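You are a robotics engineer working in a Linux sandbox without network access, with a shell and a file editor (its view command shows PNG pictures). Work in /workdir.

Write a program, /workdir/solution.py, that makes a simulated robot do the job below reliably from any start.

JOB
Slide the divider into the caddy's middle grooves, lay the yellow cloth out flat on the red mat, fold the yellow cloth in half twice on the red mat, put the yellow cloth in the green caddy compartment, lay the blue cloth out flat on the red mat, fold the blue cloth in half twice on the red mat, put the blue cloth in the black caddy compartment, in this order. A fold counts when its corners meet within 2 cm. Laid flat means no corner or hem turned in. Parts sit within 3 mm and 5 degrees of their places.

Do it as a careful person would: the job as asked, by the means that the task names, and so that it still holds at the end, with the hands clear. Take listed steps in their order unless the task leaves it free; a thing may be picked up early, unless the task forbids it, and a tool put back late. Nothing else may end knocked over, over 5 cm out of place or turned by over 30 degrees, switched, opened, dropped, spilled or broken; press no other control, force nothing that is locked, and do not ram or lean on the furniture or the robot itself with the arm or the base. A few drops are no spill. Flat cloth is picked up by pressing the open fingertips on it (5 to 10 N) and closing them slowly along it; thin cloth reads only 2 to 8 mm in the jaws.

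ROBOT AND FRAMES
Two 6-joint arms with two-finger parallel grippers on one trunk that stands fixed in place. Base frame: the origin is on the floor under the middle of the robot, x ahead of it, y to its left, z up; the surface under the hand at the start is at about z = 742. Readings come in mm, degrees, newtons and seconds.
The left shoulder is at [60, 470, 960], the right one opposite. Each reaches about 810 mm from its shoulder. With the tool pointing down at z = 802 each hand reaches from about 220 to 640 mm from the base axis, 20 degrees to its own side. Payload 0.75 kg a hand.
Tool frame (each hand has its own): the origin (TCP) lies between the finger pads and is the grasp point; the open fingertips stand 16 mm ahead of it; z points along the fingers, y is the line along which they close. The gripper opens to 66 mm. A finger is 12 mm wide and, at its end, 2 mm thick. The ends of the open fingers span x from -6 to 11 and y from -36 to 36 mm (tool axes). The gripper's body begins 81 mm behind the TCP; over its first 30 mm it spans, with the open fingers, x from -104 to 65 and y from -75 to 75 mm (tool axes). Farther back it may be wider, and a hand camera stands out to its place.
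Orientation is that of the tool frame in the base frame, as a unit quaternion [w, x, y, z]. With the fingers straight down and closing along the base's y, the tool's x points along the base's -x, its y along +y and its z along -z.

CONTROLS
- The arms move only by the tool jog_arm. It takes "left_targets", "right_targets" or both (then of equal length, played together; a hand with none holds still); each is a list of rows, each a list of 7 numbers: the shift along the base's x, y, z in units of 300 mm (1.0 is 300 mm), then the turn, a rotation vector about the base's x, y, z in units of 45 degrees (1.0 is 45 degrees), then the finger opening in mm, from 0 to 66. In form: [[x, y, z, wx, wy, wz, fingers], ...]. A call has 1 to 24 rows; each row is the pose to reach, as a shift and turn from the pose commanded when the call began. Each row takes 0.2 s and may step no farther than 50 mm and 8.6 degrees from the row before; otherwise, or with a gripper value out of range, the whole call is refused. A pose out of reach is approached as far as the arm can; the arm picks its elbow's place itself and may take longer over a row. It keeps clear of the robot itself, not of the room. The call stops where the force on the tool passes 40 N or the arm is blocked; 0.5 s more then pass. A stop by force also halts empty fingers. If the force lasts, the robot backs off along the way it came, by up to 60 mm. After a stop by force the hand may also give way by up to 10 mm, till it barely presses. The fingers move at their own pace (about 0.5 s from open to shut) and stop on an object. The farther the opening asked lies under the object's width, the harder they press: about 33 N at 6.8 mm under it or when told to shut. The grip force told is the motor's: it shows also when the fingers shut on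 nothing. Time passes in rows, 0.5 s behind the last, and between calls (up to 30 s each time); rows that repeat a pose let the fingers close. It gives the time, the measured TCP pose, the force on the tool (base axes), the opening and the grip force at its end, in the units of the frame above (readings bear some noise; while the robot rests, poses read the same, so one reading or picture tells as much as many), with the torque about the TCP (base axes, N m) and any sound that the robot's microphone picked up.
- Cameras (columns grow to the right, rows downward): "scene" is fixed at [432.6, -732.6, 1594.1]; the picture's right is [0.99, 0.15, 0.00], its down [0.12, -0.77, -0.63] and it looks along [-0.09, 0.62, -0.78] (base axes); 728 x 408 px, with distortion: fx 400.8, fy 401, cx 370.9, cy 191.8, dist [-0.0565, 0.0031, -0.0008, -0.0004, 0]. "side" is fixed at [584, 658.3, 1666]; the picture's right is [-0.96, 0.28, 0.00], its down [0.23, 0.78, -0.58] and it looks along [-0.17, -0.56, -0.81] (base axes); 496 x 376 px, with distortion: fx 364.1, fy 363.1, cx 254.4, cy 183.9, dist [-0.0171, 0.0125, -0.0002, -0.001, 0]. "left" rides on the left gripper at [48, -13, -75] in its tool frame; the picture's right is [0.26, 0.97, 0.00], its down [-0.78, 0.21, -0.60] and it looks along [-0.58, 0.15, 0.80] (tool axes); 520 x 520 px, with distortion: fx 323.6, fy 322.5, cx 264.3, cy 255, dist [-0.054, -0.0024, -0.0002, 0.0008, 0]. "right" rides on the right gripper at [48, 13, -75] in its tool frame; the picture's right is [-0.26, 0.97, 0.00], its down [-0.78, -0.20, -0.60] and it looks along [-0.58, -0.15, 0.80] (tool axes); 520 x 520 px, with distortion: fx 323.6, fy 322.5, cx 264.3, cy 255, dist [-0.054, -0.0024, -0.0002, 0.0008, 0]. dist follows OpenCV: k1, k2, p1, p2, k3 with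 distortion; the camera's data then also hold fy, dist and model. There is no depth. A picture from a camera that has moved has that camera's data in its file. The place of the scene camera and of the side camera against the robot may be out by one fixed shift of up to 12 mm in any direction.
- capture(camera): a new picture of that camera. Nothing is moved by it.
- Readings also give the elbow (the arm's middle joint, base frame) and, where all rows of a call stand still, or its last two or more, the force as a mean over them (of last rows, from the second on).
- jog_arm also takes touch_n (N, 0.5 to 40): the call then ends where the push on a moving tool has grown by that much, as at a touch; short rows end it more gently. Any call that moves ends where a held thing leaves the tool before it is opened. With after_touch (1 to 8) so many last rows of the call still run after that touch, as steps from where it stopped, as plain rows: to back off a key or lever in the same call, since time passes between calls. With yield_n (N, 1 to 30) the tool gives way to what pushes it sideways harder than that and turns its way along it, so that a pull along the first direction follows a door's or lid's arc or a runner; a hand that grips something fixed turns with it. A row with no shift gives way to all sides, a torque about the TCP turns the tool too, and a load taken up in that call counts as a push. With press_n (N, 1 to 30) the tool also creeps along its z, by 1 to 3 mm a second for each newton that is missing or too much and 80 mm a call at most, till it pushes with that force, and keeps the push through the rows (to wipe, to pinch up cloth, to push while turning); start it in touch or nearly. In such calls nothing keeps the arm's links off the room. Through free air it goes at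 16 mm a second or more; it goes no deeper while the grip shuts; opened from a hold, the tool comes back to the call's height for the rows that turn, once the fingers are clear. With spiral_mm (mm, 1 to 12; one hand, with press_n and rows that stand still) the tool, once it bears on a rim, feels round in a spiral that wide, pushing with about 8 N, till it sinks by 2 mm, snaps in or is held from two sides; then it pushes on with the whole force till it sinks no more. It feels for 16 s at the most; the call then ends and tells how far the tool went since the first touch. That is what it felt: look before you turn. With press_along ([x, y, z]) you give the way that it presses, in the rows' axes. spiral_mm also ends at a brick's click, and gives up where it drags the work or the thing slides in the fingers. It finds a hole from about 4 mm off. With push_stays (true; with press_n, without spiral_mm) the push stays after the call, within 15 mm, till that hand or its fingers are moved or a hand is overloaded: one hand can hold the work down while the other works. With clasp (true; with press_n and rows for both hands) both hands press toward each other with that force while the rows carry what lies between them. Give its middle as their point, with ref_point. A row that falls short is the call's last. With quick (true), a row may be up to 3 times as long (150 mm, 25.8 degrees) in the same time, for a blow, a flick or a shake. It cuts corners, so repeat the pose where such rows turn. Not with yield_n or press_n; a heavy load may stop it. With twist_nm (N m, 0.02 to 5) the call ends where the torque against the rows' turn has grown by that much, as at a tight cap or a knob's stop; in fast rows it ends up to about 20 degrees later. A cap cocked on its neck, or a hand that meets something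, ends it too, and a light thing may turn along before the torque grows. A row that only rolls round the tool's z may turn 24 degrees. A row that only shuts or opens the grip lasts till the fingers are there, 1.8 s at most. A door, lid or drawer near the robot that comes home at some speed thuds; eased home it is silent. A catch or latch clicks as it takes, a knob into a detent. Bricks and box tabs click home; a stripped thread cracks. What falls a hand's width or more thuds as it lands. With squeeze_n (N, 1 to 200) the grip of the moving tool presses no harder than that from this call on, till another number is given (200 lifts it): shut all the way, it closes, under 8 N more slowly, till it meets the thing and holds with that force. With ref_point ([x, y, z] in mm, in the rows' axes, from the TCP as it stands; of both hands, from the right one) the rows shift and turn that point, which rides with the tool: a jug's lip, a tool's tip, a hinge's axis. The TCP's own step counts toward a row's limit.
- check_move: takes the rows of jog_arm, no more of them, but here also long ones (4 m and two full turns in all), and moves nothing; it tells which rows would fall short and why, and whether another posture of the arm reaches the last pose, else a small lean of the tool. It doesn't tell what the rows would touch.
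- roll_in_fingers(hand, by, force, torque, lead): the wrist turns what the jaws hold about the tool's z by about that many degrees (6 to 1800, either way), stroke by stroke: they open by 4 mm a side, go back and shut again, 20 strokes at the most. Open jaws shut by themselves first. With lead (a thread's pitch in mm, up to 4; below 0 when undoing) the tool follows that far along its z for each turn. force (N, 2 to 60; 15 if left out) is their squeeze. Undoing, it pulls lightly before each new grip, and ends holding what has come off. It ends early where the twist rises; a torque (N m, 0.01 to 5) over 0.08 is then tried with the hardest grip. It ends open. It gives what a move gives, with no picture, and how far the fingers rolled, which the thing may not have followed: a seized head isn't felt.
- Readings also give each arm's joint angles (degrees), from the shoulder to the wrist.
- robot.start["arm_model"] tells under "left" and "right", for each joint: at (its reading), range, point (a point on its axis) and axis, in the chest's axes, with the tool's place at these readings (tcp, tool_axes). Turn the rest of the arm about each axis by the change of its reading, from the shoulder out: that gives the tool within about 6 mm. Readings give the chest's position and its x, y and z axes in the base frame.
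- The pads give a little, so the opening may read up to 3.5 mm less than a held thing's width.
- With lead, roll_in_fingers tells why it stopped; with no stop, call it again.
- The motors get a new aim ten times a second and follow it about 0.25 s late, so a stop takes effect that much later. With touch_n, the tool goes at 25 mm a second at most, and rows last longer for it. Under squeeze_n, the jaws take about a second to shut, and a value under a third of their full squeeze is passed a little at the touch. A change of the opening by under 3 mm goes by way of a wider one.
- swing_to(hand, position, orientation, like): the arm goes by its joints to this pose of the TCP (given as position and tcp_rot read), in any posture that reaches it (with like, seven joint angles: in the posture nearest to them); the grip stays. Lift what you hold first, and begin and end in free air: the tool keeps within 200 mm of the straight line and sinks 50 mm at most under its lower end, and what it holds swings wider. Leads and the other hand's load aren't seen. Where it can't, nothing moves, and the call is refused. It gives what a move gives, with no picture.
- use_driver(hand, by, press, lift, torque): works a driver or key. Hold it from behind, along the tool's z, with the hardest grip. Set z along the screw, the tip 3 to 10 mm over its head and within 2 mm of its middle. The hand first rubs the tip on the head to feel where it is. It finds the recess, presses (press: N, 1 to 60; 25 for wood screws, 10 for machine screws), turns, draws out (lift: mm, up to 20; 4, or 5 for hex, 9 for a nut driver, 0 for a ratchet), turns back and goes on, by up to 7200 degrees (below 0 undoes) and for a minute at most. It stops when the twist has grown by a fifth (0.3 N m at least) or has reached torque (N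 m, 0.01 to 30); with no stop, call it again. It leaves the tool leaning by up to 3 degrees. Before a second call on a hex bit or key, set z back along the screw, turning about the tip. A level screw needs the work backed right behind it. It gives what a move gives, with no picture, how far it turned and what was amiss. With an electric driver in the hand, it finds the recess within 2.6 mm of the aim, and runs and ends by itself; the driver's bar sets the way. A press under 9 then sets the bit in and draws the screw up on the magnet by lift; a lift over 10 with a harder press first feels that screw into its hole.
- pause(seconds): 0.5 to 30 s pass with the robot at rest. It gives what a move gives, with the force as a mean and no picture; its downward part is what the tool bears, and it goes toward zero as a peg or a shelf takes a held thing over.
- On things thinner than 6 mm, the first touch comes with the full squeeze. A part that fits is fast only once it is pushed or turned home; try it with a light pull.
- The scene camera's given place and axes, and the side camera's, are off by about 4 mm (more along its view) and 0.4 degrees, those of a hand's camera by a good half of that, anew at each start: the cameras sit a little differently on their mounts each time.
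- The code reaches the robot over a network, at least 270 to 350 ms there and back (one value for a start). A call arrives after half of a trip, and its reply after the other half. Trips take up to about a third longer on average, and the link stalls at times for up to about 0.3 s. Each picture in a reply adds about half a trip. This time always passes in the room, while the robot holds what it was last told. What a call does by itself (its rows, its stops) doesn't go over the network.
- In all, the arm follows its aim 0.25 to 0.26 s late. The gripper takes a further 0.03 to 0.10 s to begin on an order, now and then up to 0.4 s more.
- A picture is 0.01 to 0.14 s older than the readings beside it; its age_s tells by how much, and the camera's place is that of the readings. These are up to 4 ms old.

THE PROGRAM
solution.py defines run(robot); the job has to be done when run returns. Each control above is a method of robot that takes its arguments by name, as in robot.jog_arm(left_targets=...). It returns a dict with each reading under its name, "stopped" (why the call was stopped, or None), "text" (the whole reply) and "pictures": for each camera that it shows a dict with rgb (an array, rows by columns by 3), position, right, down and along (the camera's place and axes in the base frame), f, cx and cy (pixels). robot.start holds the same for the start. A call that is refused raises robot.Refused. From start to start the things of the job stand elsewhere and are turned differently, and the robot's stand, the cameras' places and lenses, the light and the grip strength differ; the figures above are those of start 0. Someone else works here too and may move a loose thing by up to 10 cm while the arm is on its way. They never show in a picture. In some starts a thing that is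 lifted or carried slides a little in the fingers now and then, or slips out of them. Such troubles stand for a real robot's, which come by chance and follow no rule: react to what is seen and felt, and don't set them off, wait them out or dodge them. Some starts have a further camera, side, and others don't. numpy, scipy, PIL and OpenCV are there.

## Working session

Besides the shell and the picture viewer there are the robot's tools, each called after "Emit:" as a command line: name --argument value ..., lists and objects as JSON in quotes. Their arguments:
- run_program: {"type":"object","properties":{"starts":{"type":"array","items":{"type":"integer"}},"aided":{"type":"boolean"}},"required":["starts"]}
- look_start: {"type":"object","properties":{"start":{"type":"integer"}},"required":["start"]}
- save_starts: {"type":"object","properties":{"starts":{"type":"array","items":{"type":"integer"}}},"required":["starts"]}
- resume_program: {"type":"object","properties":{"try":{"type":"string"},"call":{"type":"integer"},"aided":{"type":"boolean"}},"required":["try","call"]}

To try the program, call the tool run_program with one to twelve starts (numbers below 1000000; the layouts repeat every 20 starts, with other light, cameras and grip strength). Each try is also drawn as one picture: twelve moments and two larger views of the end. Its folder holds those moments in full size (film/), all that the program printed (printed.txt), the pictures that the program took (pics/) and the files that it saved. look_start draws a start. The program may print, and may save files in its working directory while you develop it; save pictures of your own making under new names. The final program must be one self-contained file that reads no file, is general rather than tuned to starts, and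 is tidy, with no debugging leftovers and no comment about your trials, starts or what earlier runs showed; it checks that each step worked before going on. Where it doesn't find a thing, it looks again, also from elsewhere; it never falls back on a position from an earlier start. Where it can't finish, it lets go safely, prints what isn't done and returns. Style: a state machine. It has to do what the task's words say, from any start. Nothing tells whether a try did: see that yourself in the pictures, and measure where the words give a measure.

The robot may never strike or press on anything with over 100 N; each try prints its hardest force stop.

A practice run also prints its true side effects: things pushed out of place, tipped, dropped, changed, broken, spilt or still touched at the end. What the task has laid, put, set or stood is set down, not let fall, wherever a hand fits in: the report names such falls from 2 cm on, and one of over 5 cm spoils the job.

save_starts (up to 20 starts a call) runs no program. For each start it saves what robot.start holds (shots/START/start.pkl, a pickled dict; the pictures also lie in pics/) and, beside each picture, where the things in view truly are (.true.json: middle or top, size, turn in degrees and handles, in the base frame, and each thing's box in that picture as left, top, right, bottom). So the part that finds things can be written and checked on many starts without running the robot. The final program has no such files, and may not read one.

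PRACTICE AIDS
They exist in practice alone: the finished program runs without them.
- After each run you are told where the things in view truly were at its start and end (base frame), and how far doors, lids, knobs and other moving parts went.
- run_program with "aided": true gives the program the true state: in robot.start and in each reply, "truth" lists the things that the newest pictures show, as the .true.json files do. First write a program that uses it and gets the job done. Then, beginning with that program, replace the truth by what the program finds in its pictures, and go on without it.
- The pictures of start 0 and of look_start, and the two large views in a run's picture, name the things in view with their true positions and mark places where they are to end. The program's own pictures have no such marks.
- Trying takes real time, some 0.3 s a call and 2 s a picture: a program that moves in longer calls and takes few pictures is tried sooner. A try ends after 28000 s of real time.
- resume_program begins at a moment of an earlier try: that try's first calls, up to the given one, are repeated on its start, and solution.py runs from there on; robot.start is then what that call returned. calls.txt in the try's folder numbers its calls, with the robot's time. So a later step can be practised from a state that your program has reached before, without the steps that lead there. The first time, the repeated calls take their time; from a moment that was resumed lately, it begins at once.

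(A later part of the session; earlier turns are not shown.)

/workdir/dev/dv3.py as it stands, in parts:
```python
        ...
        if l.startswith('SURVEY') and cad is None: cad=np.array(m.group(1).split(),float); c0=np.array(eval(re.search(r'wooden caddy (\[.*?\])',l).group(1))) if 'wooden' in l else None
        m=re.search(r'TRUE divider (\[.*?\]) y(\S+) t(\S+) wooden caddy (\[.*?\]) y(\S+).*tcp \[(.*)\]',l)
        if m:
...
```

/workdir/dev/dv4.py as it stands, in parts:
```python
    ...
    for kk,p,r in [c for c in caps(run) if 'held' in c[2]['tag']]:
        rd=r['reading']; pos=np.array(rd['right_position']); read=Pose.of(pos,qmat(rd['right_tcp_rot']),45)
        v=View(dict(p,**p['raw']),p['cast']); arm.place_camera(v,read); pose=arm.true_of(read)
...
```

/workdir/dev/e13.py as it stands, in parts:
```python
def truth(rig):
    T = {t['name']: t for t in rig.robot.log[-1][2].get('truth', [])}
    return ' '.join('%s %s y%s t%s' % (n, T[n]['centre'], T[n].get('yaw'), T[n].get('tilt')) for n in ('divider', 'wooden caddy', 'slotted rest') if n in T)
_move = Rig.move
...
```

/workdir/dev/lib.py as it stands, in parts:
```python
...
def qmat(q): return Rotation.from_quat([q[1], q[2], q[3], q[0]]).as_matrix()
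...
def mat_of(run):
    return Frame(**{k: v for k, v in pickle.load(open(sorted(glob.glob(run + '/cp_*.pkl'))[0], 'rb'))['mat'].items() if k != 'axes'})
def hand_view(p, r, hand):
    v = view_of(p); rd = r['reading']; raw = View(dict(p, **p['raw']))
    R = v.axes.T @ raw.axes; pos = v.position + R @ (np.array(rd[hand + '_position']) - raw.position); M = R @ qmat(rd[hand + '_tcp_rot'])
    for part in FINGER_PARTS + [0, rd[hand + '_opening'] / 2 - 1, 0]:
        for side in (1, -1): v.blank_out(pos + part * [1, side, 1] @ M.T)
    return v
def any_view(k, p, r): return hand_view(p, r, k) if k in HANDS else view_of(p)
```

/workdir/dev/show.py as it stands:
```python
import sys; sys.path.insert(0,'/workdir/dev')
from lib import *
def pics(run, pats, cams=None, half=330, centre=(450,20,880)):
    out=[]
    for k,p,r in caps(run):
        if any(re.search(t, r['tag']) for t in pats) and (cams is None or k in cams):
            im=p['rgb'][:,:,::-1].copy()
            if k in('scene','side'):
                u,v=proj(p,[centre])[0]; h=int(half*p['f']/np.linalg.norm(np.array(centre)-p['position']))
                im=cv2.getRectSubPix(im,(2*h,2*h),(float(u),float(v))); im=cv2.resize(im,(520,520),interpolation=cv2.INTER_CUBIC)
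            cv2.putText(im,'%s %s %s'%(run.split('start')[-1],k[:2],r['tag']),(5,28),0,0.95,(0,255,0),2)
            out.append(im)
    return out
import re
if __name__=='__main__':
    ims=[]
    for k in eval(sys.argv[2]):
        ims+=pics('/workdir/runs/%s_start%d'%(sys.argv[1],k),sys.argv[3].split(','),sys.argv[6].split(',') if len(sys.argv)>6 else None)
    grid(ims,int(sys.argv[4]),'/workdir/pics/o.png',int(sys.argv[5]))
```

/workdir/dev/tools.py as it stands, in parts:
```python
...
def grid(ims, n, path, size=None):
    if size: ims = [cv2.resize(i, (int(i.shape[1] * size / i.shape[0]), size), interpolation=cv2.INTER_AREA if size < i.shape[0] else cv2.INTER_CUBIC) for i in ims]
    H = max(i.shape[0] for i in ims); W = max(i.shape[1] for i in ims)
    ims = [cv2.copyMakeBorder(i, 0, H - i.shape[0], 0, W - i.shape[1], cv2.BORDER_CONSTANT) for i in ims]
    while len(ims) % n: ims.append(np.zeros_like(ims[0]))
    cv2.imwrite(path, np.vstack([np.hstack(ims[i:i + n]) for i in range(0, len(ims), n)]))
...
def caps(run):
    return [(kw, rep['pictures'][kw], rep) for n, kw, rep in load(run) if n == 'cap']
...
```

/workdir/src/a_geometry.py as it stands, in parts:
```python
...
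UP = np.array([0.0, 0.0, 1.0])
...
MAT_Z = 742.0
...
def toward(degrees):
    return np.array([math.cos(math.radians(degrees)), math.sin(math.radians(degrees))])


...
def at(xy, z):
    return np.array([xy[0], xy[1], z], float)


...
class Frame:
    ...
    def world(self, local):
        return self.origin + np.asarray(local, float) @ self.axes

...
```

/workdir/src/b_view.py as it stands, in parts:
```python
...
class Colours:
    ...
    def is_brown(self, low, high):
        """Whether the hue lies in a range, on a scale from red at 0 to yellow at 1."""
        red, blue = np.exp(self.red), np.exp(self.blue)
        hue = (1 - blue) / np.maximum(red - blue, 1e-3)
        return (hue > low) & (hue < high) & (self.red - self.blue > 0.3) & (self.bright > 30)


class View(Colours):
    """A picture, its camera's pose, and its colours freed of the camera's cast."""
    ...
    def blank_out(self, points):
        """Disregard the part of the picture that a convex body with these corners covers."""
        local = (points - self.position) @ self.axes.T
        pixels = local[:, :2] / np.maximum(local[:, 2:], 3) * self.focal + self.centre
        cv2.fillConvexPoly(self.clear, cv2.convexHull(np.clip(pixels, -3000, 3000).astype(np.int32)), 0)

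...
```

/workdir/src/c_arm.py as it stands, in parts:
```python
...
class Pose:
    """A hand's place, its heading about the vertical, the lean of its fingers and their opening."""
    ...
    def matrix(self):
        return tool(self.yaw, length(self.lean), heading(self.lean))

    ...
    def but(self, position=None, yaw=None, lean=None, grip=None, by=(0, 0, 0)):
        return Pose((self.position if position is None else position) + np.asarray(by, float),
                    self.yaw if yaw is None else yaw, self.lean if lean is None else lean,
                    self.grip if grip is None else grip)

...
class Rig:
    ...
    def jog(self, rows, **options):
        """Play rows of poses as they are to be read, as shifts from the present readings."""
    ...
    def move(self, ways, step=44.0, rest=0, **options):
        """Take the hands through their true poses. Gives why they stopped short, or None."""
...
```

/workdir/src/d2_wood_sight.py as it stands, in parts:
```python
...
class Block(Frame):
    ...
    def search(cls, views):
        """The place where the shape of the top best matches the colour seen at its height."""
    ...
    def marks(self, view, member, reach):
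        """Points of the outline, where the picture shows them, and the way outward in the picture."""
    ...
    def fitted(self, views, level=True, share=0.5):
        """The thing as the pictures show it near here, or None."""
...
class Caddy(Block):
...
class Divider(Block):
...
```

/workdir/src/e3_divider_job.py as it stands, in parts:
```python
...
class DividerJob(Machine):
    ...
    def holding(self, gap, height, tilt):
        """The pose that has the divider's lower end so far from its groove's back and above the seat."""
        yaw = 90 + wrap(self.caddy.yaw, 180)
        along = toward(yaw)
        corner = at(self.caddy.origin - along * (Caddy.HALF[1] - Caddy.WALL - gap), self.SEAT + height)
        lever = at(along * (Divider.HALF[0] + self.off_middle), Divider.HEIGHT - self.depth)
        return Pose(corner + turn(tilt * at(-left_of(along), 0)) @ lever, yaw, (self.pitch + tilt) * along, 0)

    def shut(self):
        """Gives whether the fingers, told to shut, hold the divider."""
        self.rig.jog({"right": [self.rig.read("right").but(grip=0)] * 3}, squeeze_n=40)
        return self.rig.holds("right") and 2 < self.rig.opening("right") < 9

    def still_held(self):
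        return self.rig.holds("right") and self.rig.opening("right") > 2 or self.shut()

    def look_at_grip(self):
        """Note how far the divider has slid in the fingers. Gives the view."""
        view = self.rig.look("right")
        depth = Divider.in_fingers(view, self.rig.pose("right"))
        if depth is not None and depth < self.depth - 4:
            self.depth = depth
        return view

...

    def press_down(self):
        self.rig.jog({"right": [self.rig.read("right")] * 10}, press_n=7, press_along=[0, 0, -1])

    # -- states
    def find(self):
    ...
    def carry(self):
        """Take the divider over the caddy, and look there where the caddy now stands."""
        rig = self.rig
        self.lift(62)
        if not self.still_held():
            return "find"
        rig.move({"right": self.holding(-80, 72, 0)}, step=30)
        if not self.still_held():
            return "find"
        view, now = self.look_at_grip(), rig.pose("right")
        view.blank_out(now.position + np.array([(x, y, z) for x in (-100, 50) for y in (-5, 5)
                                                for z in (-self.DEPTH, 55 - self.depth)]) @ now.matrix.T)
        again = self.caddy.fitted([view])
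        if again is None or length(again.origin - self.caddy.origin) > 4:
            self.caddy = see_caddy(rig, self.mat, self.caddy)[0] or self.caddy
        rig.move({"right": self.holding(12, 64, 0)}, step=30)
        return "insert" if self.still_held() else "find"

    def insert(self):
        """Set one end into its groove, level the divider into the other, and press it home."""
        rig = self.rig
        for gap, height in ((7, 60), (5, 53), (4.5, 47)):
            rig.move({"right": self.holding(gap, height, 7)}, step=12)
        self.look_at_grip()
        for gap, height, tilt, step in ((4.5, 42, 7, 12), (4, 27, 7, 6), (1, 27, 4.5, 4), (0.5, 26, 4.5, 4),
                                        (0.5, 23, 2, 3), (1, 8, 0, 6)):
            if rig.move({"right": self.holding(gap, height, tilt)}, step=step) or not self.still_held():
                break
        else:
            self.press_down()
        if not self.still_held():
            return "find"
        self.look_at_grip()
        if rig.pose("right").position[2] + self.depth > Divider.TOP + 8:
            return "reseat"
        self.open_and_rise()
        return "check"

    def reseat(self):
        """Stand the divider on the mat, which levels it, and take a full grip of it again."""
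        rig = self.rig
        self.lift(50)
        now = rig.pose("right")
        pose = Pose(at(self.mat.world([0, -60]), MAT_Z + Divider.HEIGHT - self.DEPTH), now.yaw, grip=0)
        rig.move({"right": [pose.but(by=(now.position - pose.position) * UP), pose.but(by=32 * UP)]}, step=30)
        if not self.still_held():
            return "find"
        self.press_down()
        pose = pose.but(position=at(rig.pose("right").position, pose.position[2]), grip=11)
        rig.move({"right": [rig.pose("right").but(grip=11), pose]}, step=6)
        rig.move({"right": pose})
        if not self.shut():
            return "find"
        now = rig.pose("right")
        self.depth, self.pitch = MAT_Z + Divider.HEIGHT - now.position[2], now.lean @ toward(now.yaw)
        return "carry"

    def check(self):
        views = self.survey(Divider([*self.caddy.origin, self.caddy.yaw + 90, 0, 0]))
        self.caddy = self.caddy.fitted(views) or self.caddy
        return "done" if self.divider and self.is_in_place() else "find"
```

```bash
cd /workdir/runs; for k in 105 108 109 112 113 114 115 116 117 118 119 120; do echo -n "$k: "; grep "^==" 016_start$k/trace.txt | awk '{printf "%s ", substr($2,3,2)}' ; echo -n " | "; grep ^GRIP 016_start$k/trace.txt | python3 -c "
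import sys,re
for l in sys.stdin:
    w=l.split(); m=re.search(r'divider \[(.*?)\] y\S+ t(\S+)',l); z=float(m.group(1).split(',')[2]); print('%s/%.0f'%(w[1][:4].rstrip('.'),z+25-float(w[-1])),end=' ')
"; echo; done; for k in 113 119; do grep -E "TRUE|==|CADDY|SURVEY" 016_start$k/trace.txt | sed 's/slotted rest.*t0//; s/wooden caddy//; s/TRUE divider//' | awk '/==.*check1/{c++} c>=1' | tail -n 24 | cut -c1-150; echo; done
```

```text
105: fi gr ca in ch gr re ca in ch gr ca in ch  | 20.2/19 18.9/19 23.6/20 19.3/20 15.0/16 20.9/17 6.43/6 5.21/4 9.44/5 
108: fi gr ca in ch gr fi gr ca in ch gr ca in ch  | 9.53/9 8.38/8 13.4/9 17.2/18 16.8/18 22.6/18 4.48/4 4.32/4 7.18/5 
109: fi gr ca in ch gr re ca in ch gr ca in ch  | 14.1/15 11.1/12 14.2/12 12.4/12 10.8/11 15.5/12 18.4/19 16.6/18 23.0/19 
112: fi gr ca in ch gr ca in ch gr ca in ch  | 16.0/16 14.7/16 20.9/17 15.4/15 14.0/15 20.0/16 15.4/16 14.8/15 20.5/16 
113: fi gr ca in ch gr re ca in re ca in re ca  | 16.2/18 16.0/18 20.4/18 19.4/21 11.6/14 None/14 18.5/20 17.6/20 None/21 20.0/20 
114: fi gr ca in ch gr ca in ch gr ca in ch  | 16.1/17 15.3/17 18.6/17 16.9/19 16.2/19 21.0/19 18.7/19 17.2/20 22.6/19 
115: fi gr ca in ch gr re ca in ch  | 19.3/18 16.8/18 23.2/18 19.7/20 18.6/19 25.5/20 
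116: fi gr ca in ch gr ca in ch gr ca in ch  | 18.9/18 15.7/17 23.7/18 19.9/19 19.3/19 24.7/19 19.1/19 17.9/18 24.8/19 
117: fi gr ca in ch gr re ca in ch gr ca in ch  | 19.7/18 17.3/18 22.1/18 19.0/20 21.7/20 24.3/20 20.1/19 21.0/19 24.1/19 
118: fi gr ca in ch gr ca in ch gr ca in ch  | 18.3/19 17.0/18 22.5/19 18.5/18 16.8/17 21.0/18 20.1/21 19.5/20 25.1/21 
119: fi fi gr ca in ch gr re ca in re ca in  | 17.3/17 15.6/18 20.7/18 23.3/22 22.1/21 18.8/24 22.2/21 20.7/21 17.2/23 
120: fi gr ca in ch gr ca in ch gr ca in ch  | 17.9/19 16.9/19 20.7/19 17.4/18 15.5/17 20.9/19 17.3/18 15.7/17 21.1/18 
== d:reseat1 -> carry t=117 real=304 
CADDY d:carry1 None
CADDY d:carry1 [0.7 0.2 0.3]
== d:carry1 -> insert t=134 real=350 
       [460.0, -408.0, 812.0] y90.0 t3  [455.0, -408.0, 761.0] y-90.0 t0  tcp [ 465.9 -413.1  825.3]
       [458.0, -410.0, 806.0] y91.0 t0  [455.0, -408.0, 761.0] y-90.0 t0  tcp [ 463.7 -413.8  817.8]
       [457.0, -410.0, 804.0] y91.0 t2  [455.0, -408.0, 761.0] y-90.0 t0  tcp [ 463.2 -414.1  816.9]
       [456.0, -410.0, 797.0] y90.0 t6  [455.0, -408.0, 761.0] y-90.0 t0  tcp [ 462.2 -413.3  808.9]
       [459.0, -409.0, 789.0] y91.0 t11  [458.0, -407.0, 761.0] y-90.0 t0  tcp [ 465.  -411.8  800.1]
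== d:insert1 -> reseat t=152 real=397 
== d:reseat2 -> carry t=166 real=418 
CADDY d:carry2 None
CADDY d:carry2 [ 2.6  0.3 -0.1]
== d:carry2 -> insert t=184 real=451 
       [463.0, -412.0, 810.0] y91.0 t2  [458.0, -407.0, 761.0] y-90.0 t0  tcp [ 468.4 -411.9  815. ]
       [461.0, -415.0, 805.0] y90.0 t1  [458.0, -407.0, 761.0] y-90.0 t0  tcp [ 466.8 -414.6  810.2]
       [461.0, -415.0, 804.0] y90.0 t2  [458.0, -407.0, 761.0] y-90.0 t0  tcp [ 466.7 -414.1  809.7]
       [460.0, -414.0, 795.0] y90.0 t7  [458.0, -407.0, 761.0] y-90.0 t0  tcp [ 466.  -413.9  800.7]
       [460.0, -413.0, 789.0] y90.0 t11  [459.0, -407.0, 761.0] y-90.0 t0  tcp [ 465.8 -412.6  793.1]
== d:insert2 -> reseat t=201 real=491 
== d:reseat3 -> carry t=215 real=511 
CADDY d:carry3 None
CADDY d:carry3 [ 0.9  0.4 -0. ]
== d:carry3 -> insert t=232 real=541 

== d:check1 -> done t=109 real=290 
== d:grasp0 -> carry t=122 real=314 
== d:reseat1 -> carry t=134 real=343 
CADDY d:carry1 None
CADDY d:carry1 [-1.5  0.6  0.2]
== d:carry1 -> insert t=153 real=388 
       [455.0, -353.0, 808.0] y90.0 t7  [455.0, -357.0, 761.0] y-90.0 t0  tcp [ 458.5 -369.2  811.7]
       [455.0, -358.0, 803.0] y90.0 t5  [455.0, -357.0, 761.0] y-90.0 t0  tcp [ 457.9 -375.1  806.5]
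       [453.0, -356.0, 801.0] y90.0 t4  [454.0, -357.0, 761.0] y-90.0 t0  tcp [ 456.2 -372.5  804.2]
       [454.0, -353.0, 797.0] y90.0 t6  [454.0, -357.0, 761.0] y-90.0 t0  tcp [ 457.1 -369.4  799.8]
       [456.0, -354.0, 789.0] y90.0 t11  [455.0, -356.0, 761.0] y-90.0 t0  tcp [ 458.6 -368.5  790.6]
== d:insert1 -> reseat t=172 real=442 
== d:reseat2 -> carry t=186 real=468 
CADDY d:carry2 None
CADDY d:carry2 [ 0.5  0.9 -0.1]
== d:carry2 -> insert t=205 real=514 
       [458.0, -344.0, 809.0] y89.0 t7  [456.0, -356.0, 761.0] y-90.0 t0  tcp [ 460.6 -368.   813.1]
       [458.0, -350.0, 805.0] y89.0 t5  [456.0, -356.0, 761.0] y-90.0 t0  tcp [ 460.9 -373.6  808.7]
       [455.0, -347.0, 802.0] y90.0 t4  [456.0, -356.0, 761.0] y-90.0 t0  tcp [ 458.1 -370.3  806.5]
       [452.0, -348.0, 796.0] y89.0 t7  [456.0, -356.0, 761.0] y-90.0 t0  tcp [ 455.3 -370.4  799.2]
       [456.0, -347.0, 789.0] y90.0 t11  [457.0, -355.0, 761.0] y-90.0 t0  tcp [ 459.1 -368.5  790.7]
== d:insert2 -> reseat t=224 real=571 
```

```bash
cd /workdir/runs; grep -h "CADDY d:carry" 016_start*/trace.txt | awk '{print ($3=="None")}' | sort | uniq -c; grep -E "reseat1|insert1 " 016_start113/trace.txt | grep "^#" | tail -n 18 | cut -c1-150; grep -E "reseat1" 016_start119/trace.txt | grep "^#" | cut -c1-150; cd ../dev; rm -f ../pics/o.png; python3 show.py 016 "[113]" "carry1.*look_at" 2 400 right
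```

```text
     36 0
     36 1
#60 d:insert1 open_and_rise t=83.6 n2   | r tip[ 461.6 -412.6  760.3] aim[ 461.7 -412.6  761.8] yaw90 lean[-0. -0.] F[-4. -0.  1.] o36.0 g0
#61 d:insert1 open_and_rise.lift t=85.7 n6   | r tip[ 463.9 -412.7  827.7] aim[ 468.4 -411.5  838.2] yaw90 lean[-2. -0.] F[-0. -1. -4.] o36.0 g0
#73 d:reseat1 lift t=106.0 n4   | r tip[ 461.5 -412.4  806.4] aim[ 467.6 -411.9  818.4] yaw89 lean[-2. -0.] F[ 0. -2. -4.] o4.9 g33
#74 d:reseat1  t=109.6 n13   | r tip[461.1 -71.2 797.4] aim[457.5 -64.1 790.8] yaw90 lean[ 1. -1.] F[-6. -7.  1.] o4.9 g32
#75 d:reseat1 press_down t=112.4 n10   | r tip[463.4 -68.4 769.8] aim[461.1 -71.2 797.4] yaw90 lean[ 2. -0.] F[2. 2. 2.] o4.9 g33
#76 d:reseat1  t=113.9 n3   | r tip[458.5 -69.8 755.3] aim[462.7 -68.4 758.9] yaw90 lean[-0. -1.] F[-9. -9.  2.] o11.0 g0
#77 d:reseat1  t=115.0 n1   | r tip[462.3 -67.7 757. ] aim[462.7 -68.4 758.9] yaw89 lean[-0. -0.] F[-8. -7.  2.] o10.9 g0
#78 d:reseat1 shut t=116.6 n3   | r tip[462.5 -67.8 757.1] aim[462.3 -67.7 757. ] yaw89 lean[-0.  0.] F[-7. -7.  2.] o4.6 g32
#87 d:insert1  t=135.6 n2   | r tip[ 459.3 -408.5  828.4] aim[ 464.  -409.3  831.7] yaw90 lean[-1.  7.] F[-7.  0. -0.] o4.6 g33
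#88 d:insert1  t=136.6 n1   | r tip[ 464.4 -409.9  825.1] aim[ 464.  -411.3  824.7] yaw90 lean[-0.  7.] F[-5.  0.  1.] o4.6 g33
#89 d:insert1  t=137.7 n1   | r tip[ 466.6 -412.3  820.9] aim[ 464.  -411.8  818.7] yaw90 lean[0. 7.] F[-3.  0.  1.] o4.6 g33
#91 d:insert1  t=139.4 n1   | r tip[ 467.4 -413.8  820.5] aim[ 463.9 -412.7  820.8] yaw90 lean[0. 7.] F[-1.  0.  2.] o4.6 g33
#92 d:insert1  t=140.9 n3   | r tip[ 466.1 -413.1  809.2] aim[ 463.9 -413.2  805.8] yaw90 lean[1. 7.] F[0. 2. 5.] o4.9 g33
#94 d:insert1  t=142.9 n3   | r tip[ 463.6 -414.3  801.7] aim[ 463.9 -414.8  801.7] yaw90 lean[-0.  5.] F[1. 0. 4.] o4.9 g34
#96 d:insert1  t=144.6 n1   | r tip[ 463.2 -414.8  800.8] aim[ 463.9 -415.3  800.7] yaw90 lean[-0.  5.] F[-2. -1.  7.] o4.9 g33
#98 d:insert1  t=146.6 n3   | r tip[ 462.1 -414.8  792.8] aim[ 463.9 -414.1  793.6] yaw90 lean[-0.  2.] F[-3. -0.  4.] o4.8 g33
#100 d:insert1  t=148.8 n4   | r tip[ 465.1 -413.6  784. ] aim[ 463.9 -412.8  775.2] yaw89 lean[0. 1.] F[-9. -2. 23.] o4.8 g33
#102 d:insert1 press_down t=152.2 n10   | r tip[ 464.9 -413.4  784.3] aim[ 465.1 -413.6  784. ] yaw90 lean[0. 0.] F[-5. -1. 10.] o4.8 g33
#79 d:reseat1 lift t=123.6 n4   | r tip[ 458.4 -369.3  805.2] aim[ 464.4 -368.5  818.4] yaw90 lean[-2. -0.] F[-0. -1. -5.] o5.1 g30
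#80 d:reseat1  t=127.1 n13   | r tip[460.2 -24.9 794.6] aim[454.  -23.4 789.9] yaw90 lean[5. 3.] F[-10. -12.  -1.] o5.1 g30
#81 d:reseat1 press_down t=130.1 n10   | r tip[463.1 -22.3 768.5] aim[460.2 -24.9 794.6] yaw90 lean[5. 4.] F[1. 1. 2.] o5.1 g30
#82 d:reseat1  t=131.6 n3   | r tip[458.6 -21.3 758.1] aim[462.3 -24.2 757.9] yaw90 lean[4. 4.] F[1. 2. 2.] o11.0 g0
#83 d:reseat1  t=132.8 n1   | r tip[461.3 -26.5 754.3] aim[462.3 -24.2 757.9] yaw89 lean[4. 4.] F[-6. -7.  1.] o11.0 g0
#84 d:reseat1 shut t=134.5 n3   | r tip[460.9 -26.1 753.9] aim[461.3 -26.5 754.3] yaw89 lean[4. 4.] F[-7. -7.  2.] o4.9 g30
```

View /workdir/pics/o.png

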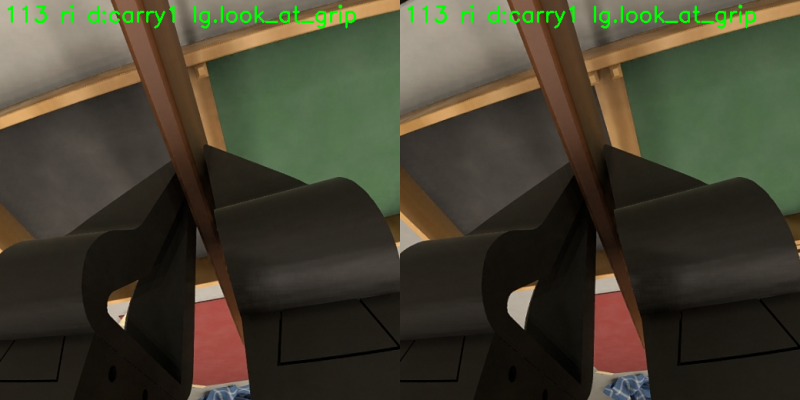

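```bash
cd /workdir/dev; python3 - <<'E'
from lib import *
ims=[]
for k in (113,120,105):
    run='/workdir/runs/016_start%d'%k; mat=mat_of(run); C=caps(run)
    kk,p,r=[c for c in C if 'carry1' in c[2]['tag']][0]; v=any_view(kk,p,r)
    c0=Caddy([*mat.world([5,-405]),0,0,0]); m=v.is_brown(*Caddy.HUES)
    f=c0.fitted([v],share=0.05); mk=(f or c0).marks(v,m.astype(np.float32),3)
    print(k,f and f.numbers-c0.numbers,len(mk[0]),mk[3])
    im=v.rgb[:,:,::-1].astype(np.uint8).copy(); im[m]=(255,0,255); im[v.clear==0]//=3
    for e in mk[1]: cv2.circle(im,tuple(e.round().astype(int)),2,(0,255,0),-1)
    ims.append(im)
grid(ims,3,'/workdir/pics/o.png',400)
E
```

```text
113 None 7 15
120 None 12 13
105 None 15 16
```

View /workdir/pics/o.png

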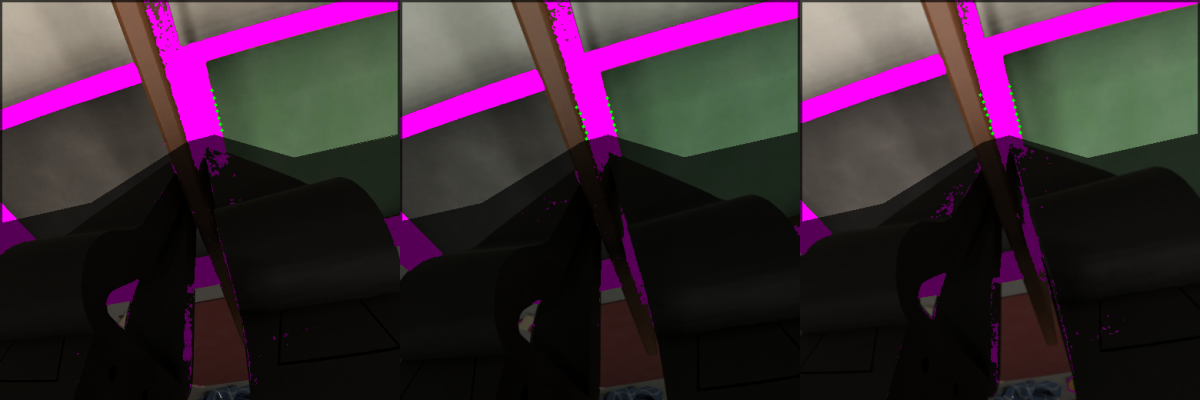

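```bash
cd /workdir; python3 - <<'E'
p='src/d2_wood_sight.py'; s=open(p).read()
s=s.replace('''        for side in (1, -1):
            yield at((side * self.STRIP, -75), self.FLOOR), at((side * self.STRIP, 75), self.FLOOR), (side, 0)
''','''        inner = self.HALF[1] - self.WALL
        for side in (1, -1):
            yield at((side * self.STRIP, -80), self.FLOOR), at((side * self.STRIP, 80), self.FLOOR), (side, 0)
            if side * camera[1] > inner:
                for end in (1, -1):
                    yield at((end * 30, side * inner), self.TOP), at((end * 190, side * inner), self.TOP), (0, -side)
''')
open(p,'w').write(s)
p='src/e3_divider_job.py'; s=open(p).read()
s=s.replace('''    def press_down(self):
        self.rig.jog({"right": [self.rig.read("right")] * 10}, press_n=7, press_along=[0, 0, -1])
''','''    def settle(self, pose, step):
        """Go to a pose, and again until the arm's lag across the divider is made up. Gives whether it went well."""
        for _ in range(4):
            if self.rig.move({"right": pose}, step=step) or not self.still_held():
                return False
            if abs((self.rig.pose("right").tip - pose.tip) @ pose.matrix[:, 1]) < 1.4:
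                break
        return True

    def press_down(self):
        self.rig.jog({"right": [self.rig.read("right")] * 10}, press_n=7, press_along=[0, 0, -1])
''')
s=s.replace('''        rig.move({"right": self.holding(12, 64, 0)}, step=30)
        return "insert"''','''        rig.move({"right": [self.holding(12, 84, 3), self.holding(9, 66, 7)]}, step=30)
        return "insert"''')
i=s.index("        for gap, height in ((7, 60)"); j=s.index("        if not self.still_held():\n            return \"find\"\n        self.look_at_grip()")
s=s[:i]+'''        self.look_at_grip()
        for gap, height in ((6, 56), (4.5, 48)):
            rig.move({"right": self.holding(gap, height, 7)}, step=12)
        if (self.settle(self.holding(4.5, 42, 7), 12) and not rig.move({"right": self.holding(4, 27, 7)}, step=6)
                and not rig.move({"right": self.holding(1, 27, 4.5)}, step=4) and self.settle(self.holding(0.5, 26, 4.5), 4)
                and not rig.move({"right": [self.holding(0.5, 23, 2), self.holding(1, 8, 0)]}, step=4)):
            self.press_down()
'''+s[j:]
i=s.index("        pose = Pose(at(self.mat.world([0, -60])"); j=s.index("    def check(self):")
s=s[:i]+'''        pose = Pose(at(self.mat.world([-70, -90]), MAT_Z + Divider.HEIGHT - self.DEPTH), now.yaw, grip=0)
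        rig.move({"right": [pose.but(by=(now.position - pose.position) * UP), pose.but(by=45 * UP)]}, step=30)
        rig.move({"right": pose.but(by=(self.DEPTH - self.depth) * UP)}, step=10)
        if not self.still_held():
            return "find"
        self.press_down()
        before = rig.pose("right")
        pose = pose.but(position=at(before.position, pose.position[2]), grip=12)
        rig.move({"right": [before.but(grip=12), pose]}, step=6)
        rig.move({"right": pose})
        if not self.shut():
            return "find"
        now = rig.pose("right")
        self.off_middle += (now.position - before.position)[:2] @ toward(now.yaw)
        self.depth, self.pitch = MAT_Z + Divider.HEIGHT - now.position[2], now.lean @ toward(now.yaw)
        return "carry"

'''+s[j:]
open(p,'w').write(s)
E
cd dev; python3 - <<'E'
from lib import *
for k in (113,120,105,108,109,112,114,115,116,117):
    run='/workdir/runs/016_start%d'%k; mat=mat_of(run); C=caps(run)
    kk,p,r=[c for c in C if 'carry1' in c[2]['tag']][0]; v=any_view(kk,p,r)
    c0=Caddy([*mat.world([5,-405]),0,0,0]); vs=[any_view(*c) for c in C if 'find1 see_caddy' in c[2]['tag']]; c=Caddy.find(vs)
    read=r['reading']; pos=np.array(read['right_position']); M=qmat(read['right_tcp_rot']); raw=View(dict(p,**p['raw'])); R=v.axes.T@raw.axes; pos=v.position+R@(pos-raw.position); M=R@M
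    v.blank_out(pos+np.array([(x,y,z) for x in(-100,50) for y in(-5,5) for z in(-17,38)])@M.T)
    f=c.fitted([v]); print(k,(c.numbers-c0.numbers)[:3],f and (f.numbers-c.numbers)[:3])
E
```

```text
113 [-0.07 -0.14  0.  ] [ 0.74  1.11 -0.04]
120 [-0.17 -0.34  0.11] [ 0.81  1.37 -0.01]
105 [ 0.53 -0.47  0.04] [0.89 0.52 0.07]
108 [-1.34 -0.45 -0.25] [3.23 0.92 0.09]
109 [ 0.08 -0.09  0.04] [1.33 1.04 0.03]
112 [ 0.15  0.03 -0.13] [2.05 0.87 0.06]
114 [-0.02  0.15  0.26] [1.45 0.43 0.02]
115 [ 0.2  -0.39  0.32] [ 0.63  0.76 -0.03]
116 [ 0.33 -0.4   0.47] [ 0.62  1.1  -0.  ]
117 [ 0.85  0.23 -0.21] [ 0.69  1.15 -0.01]
```

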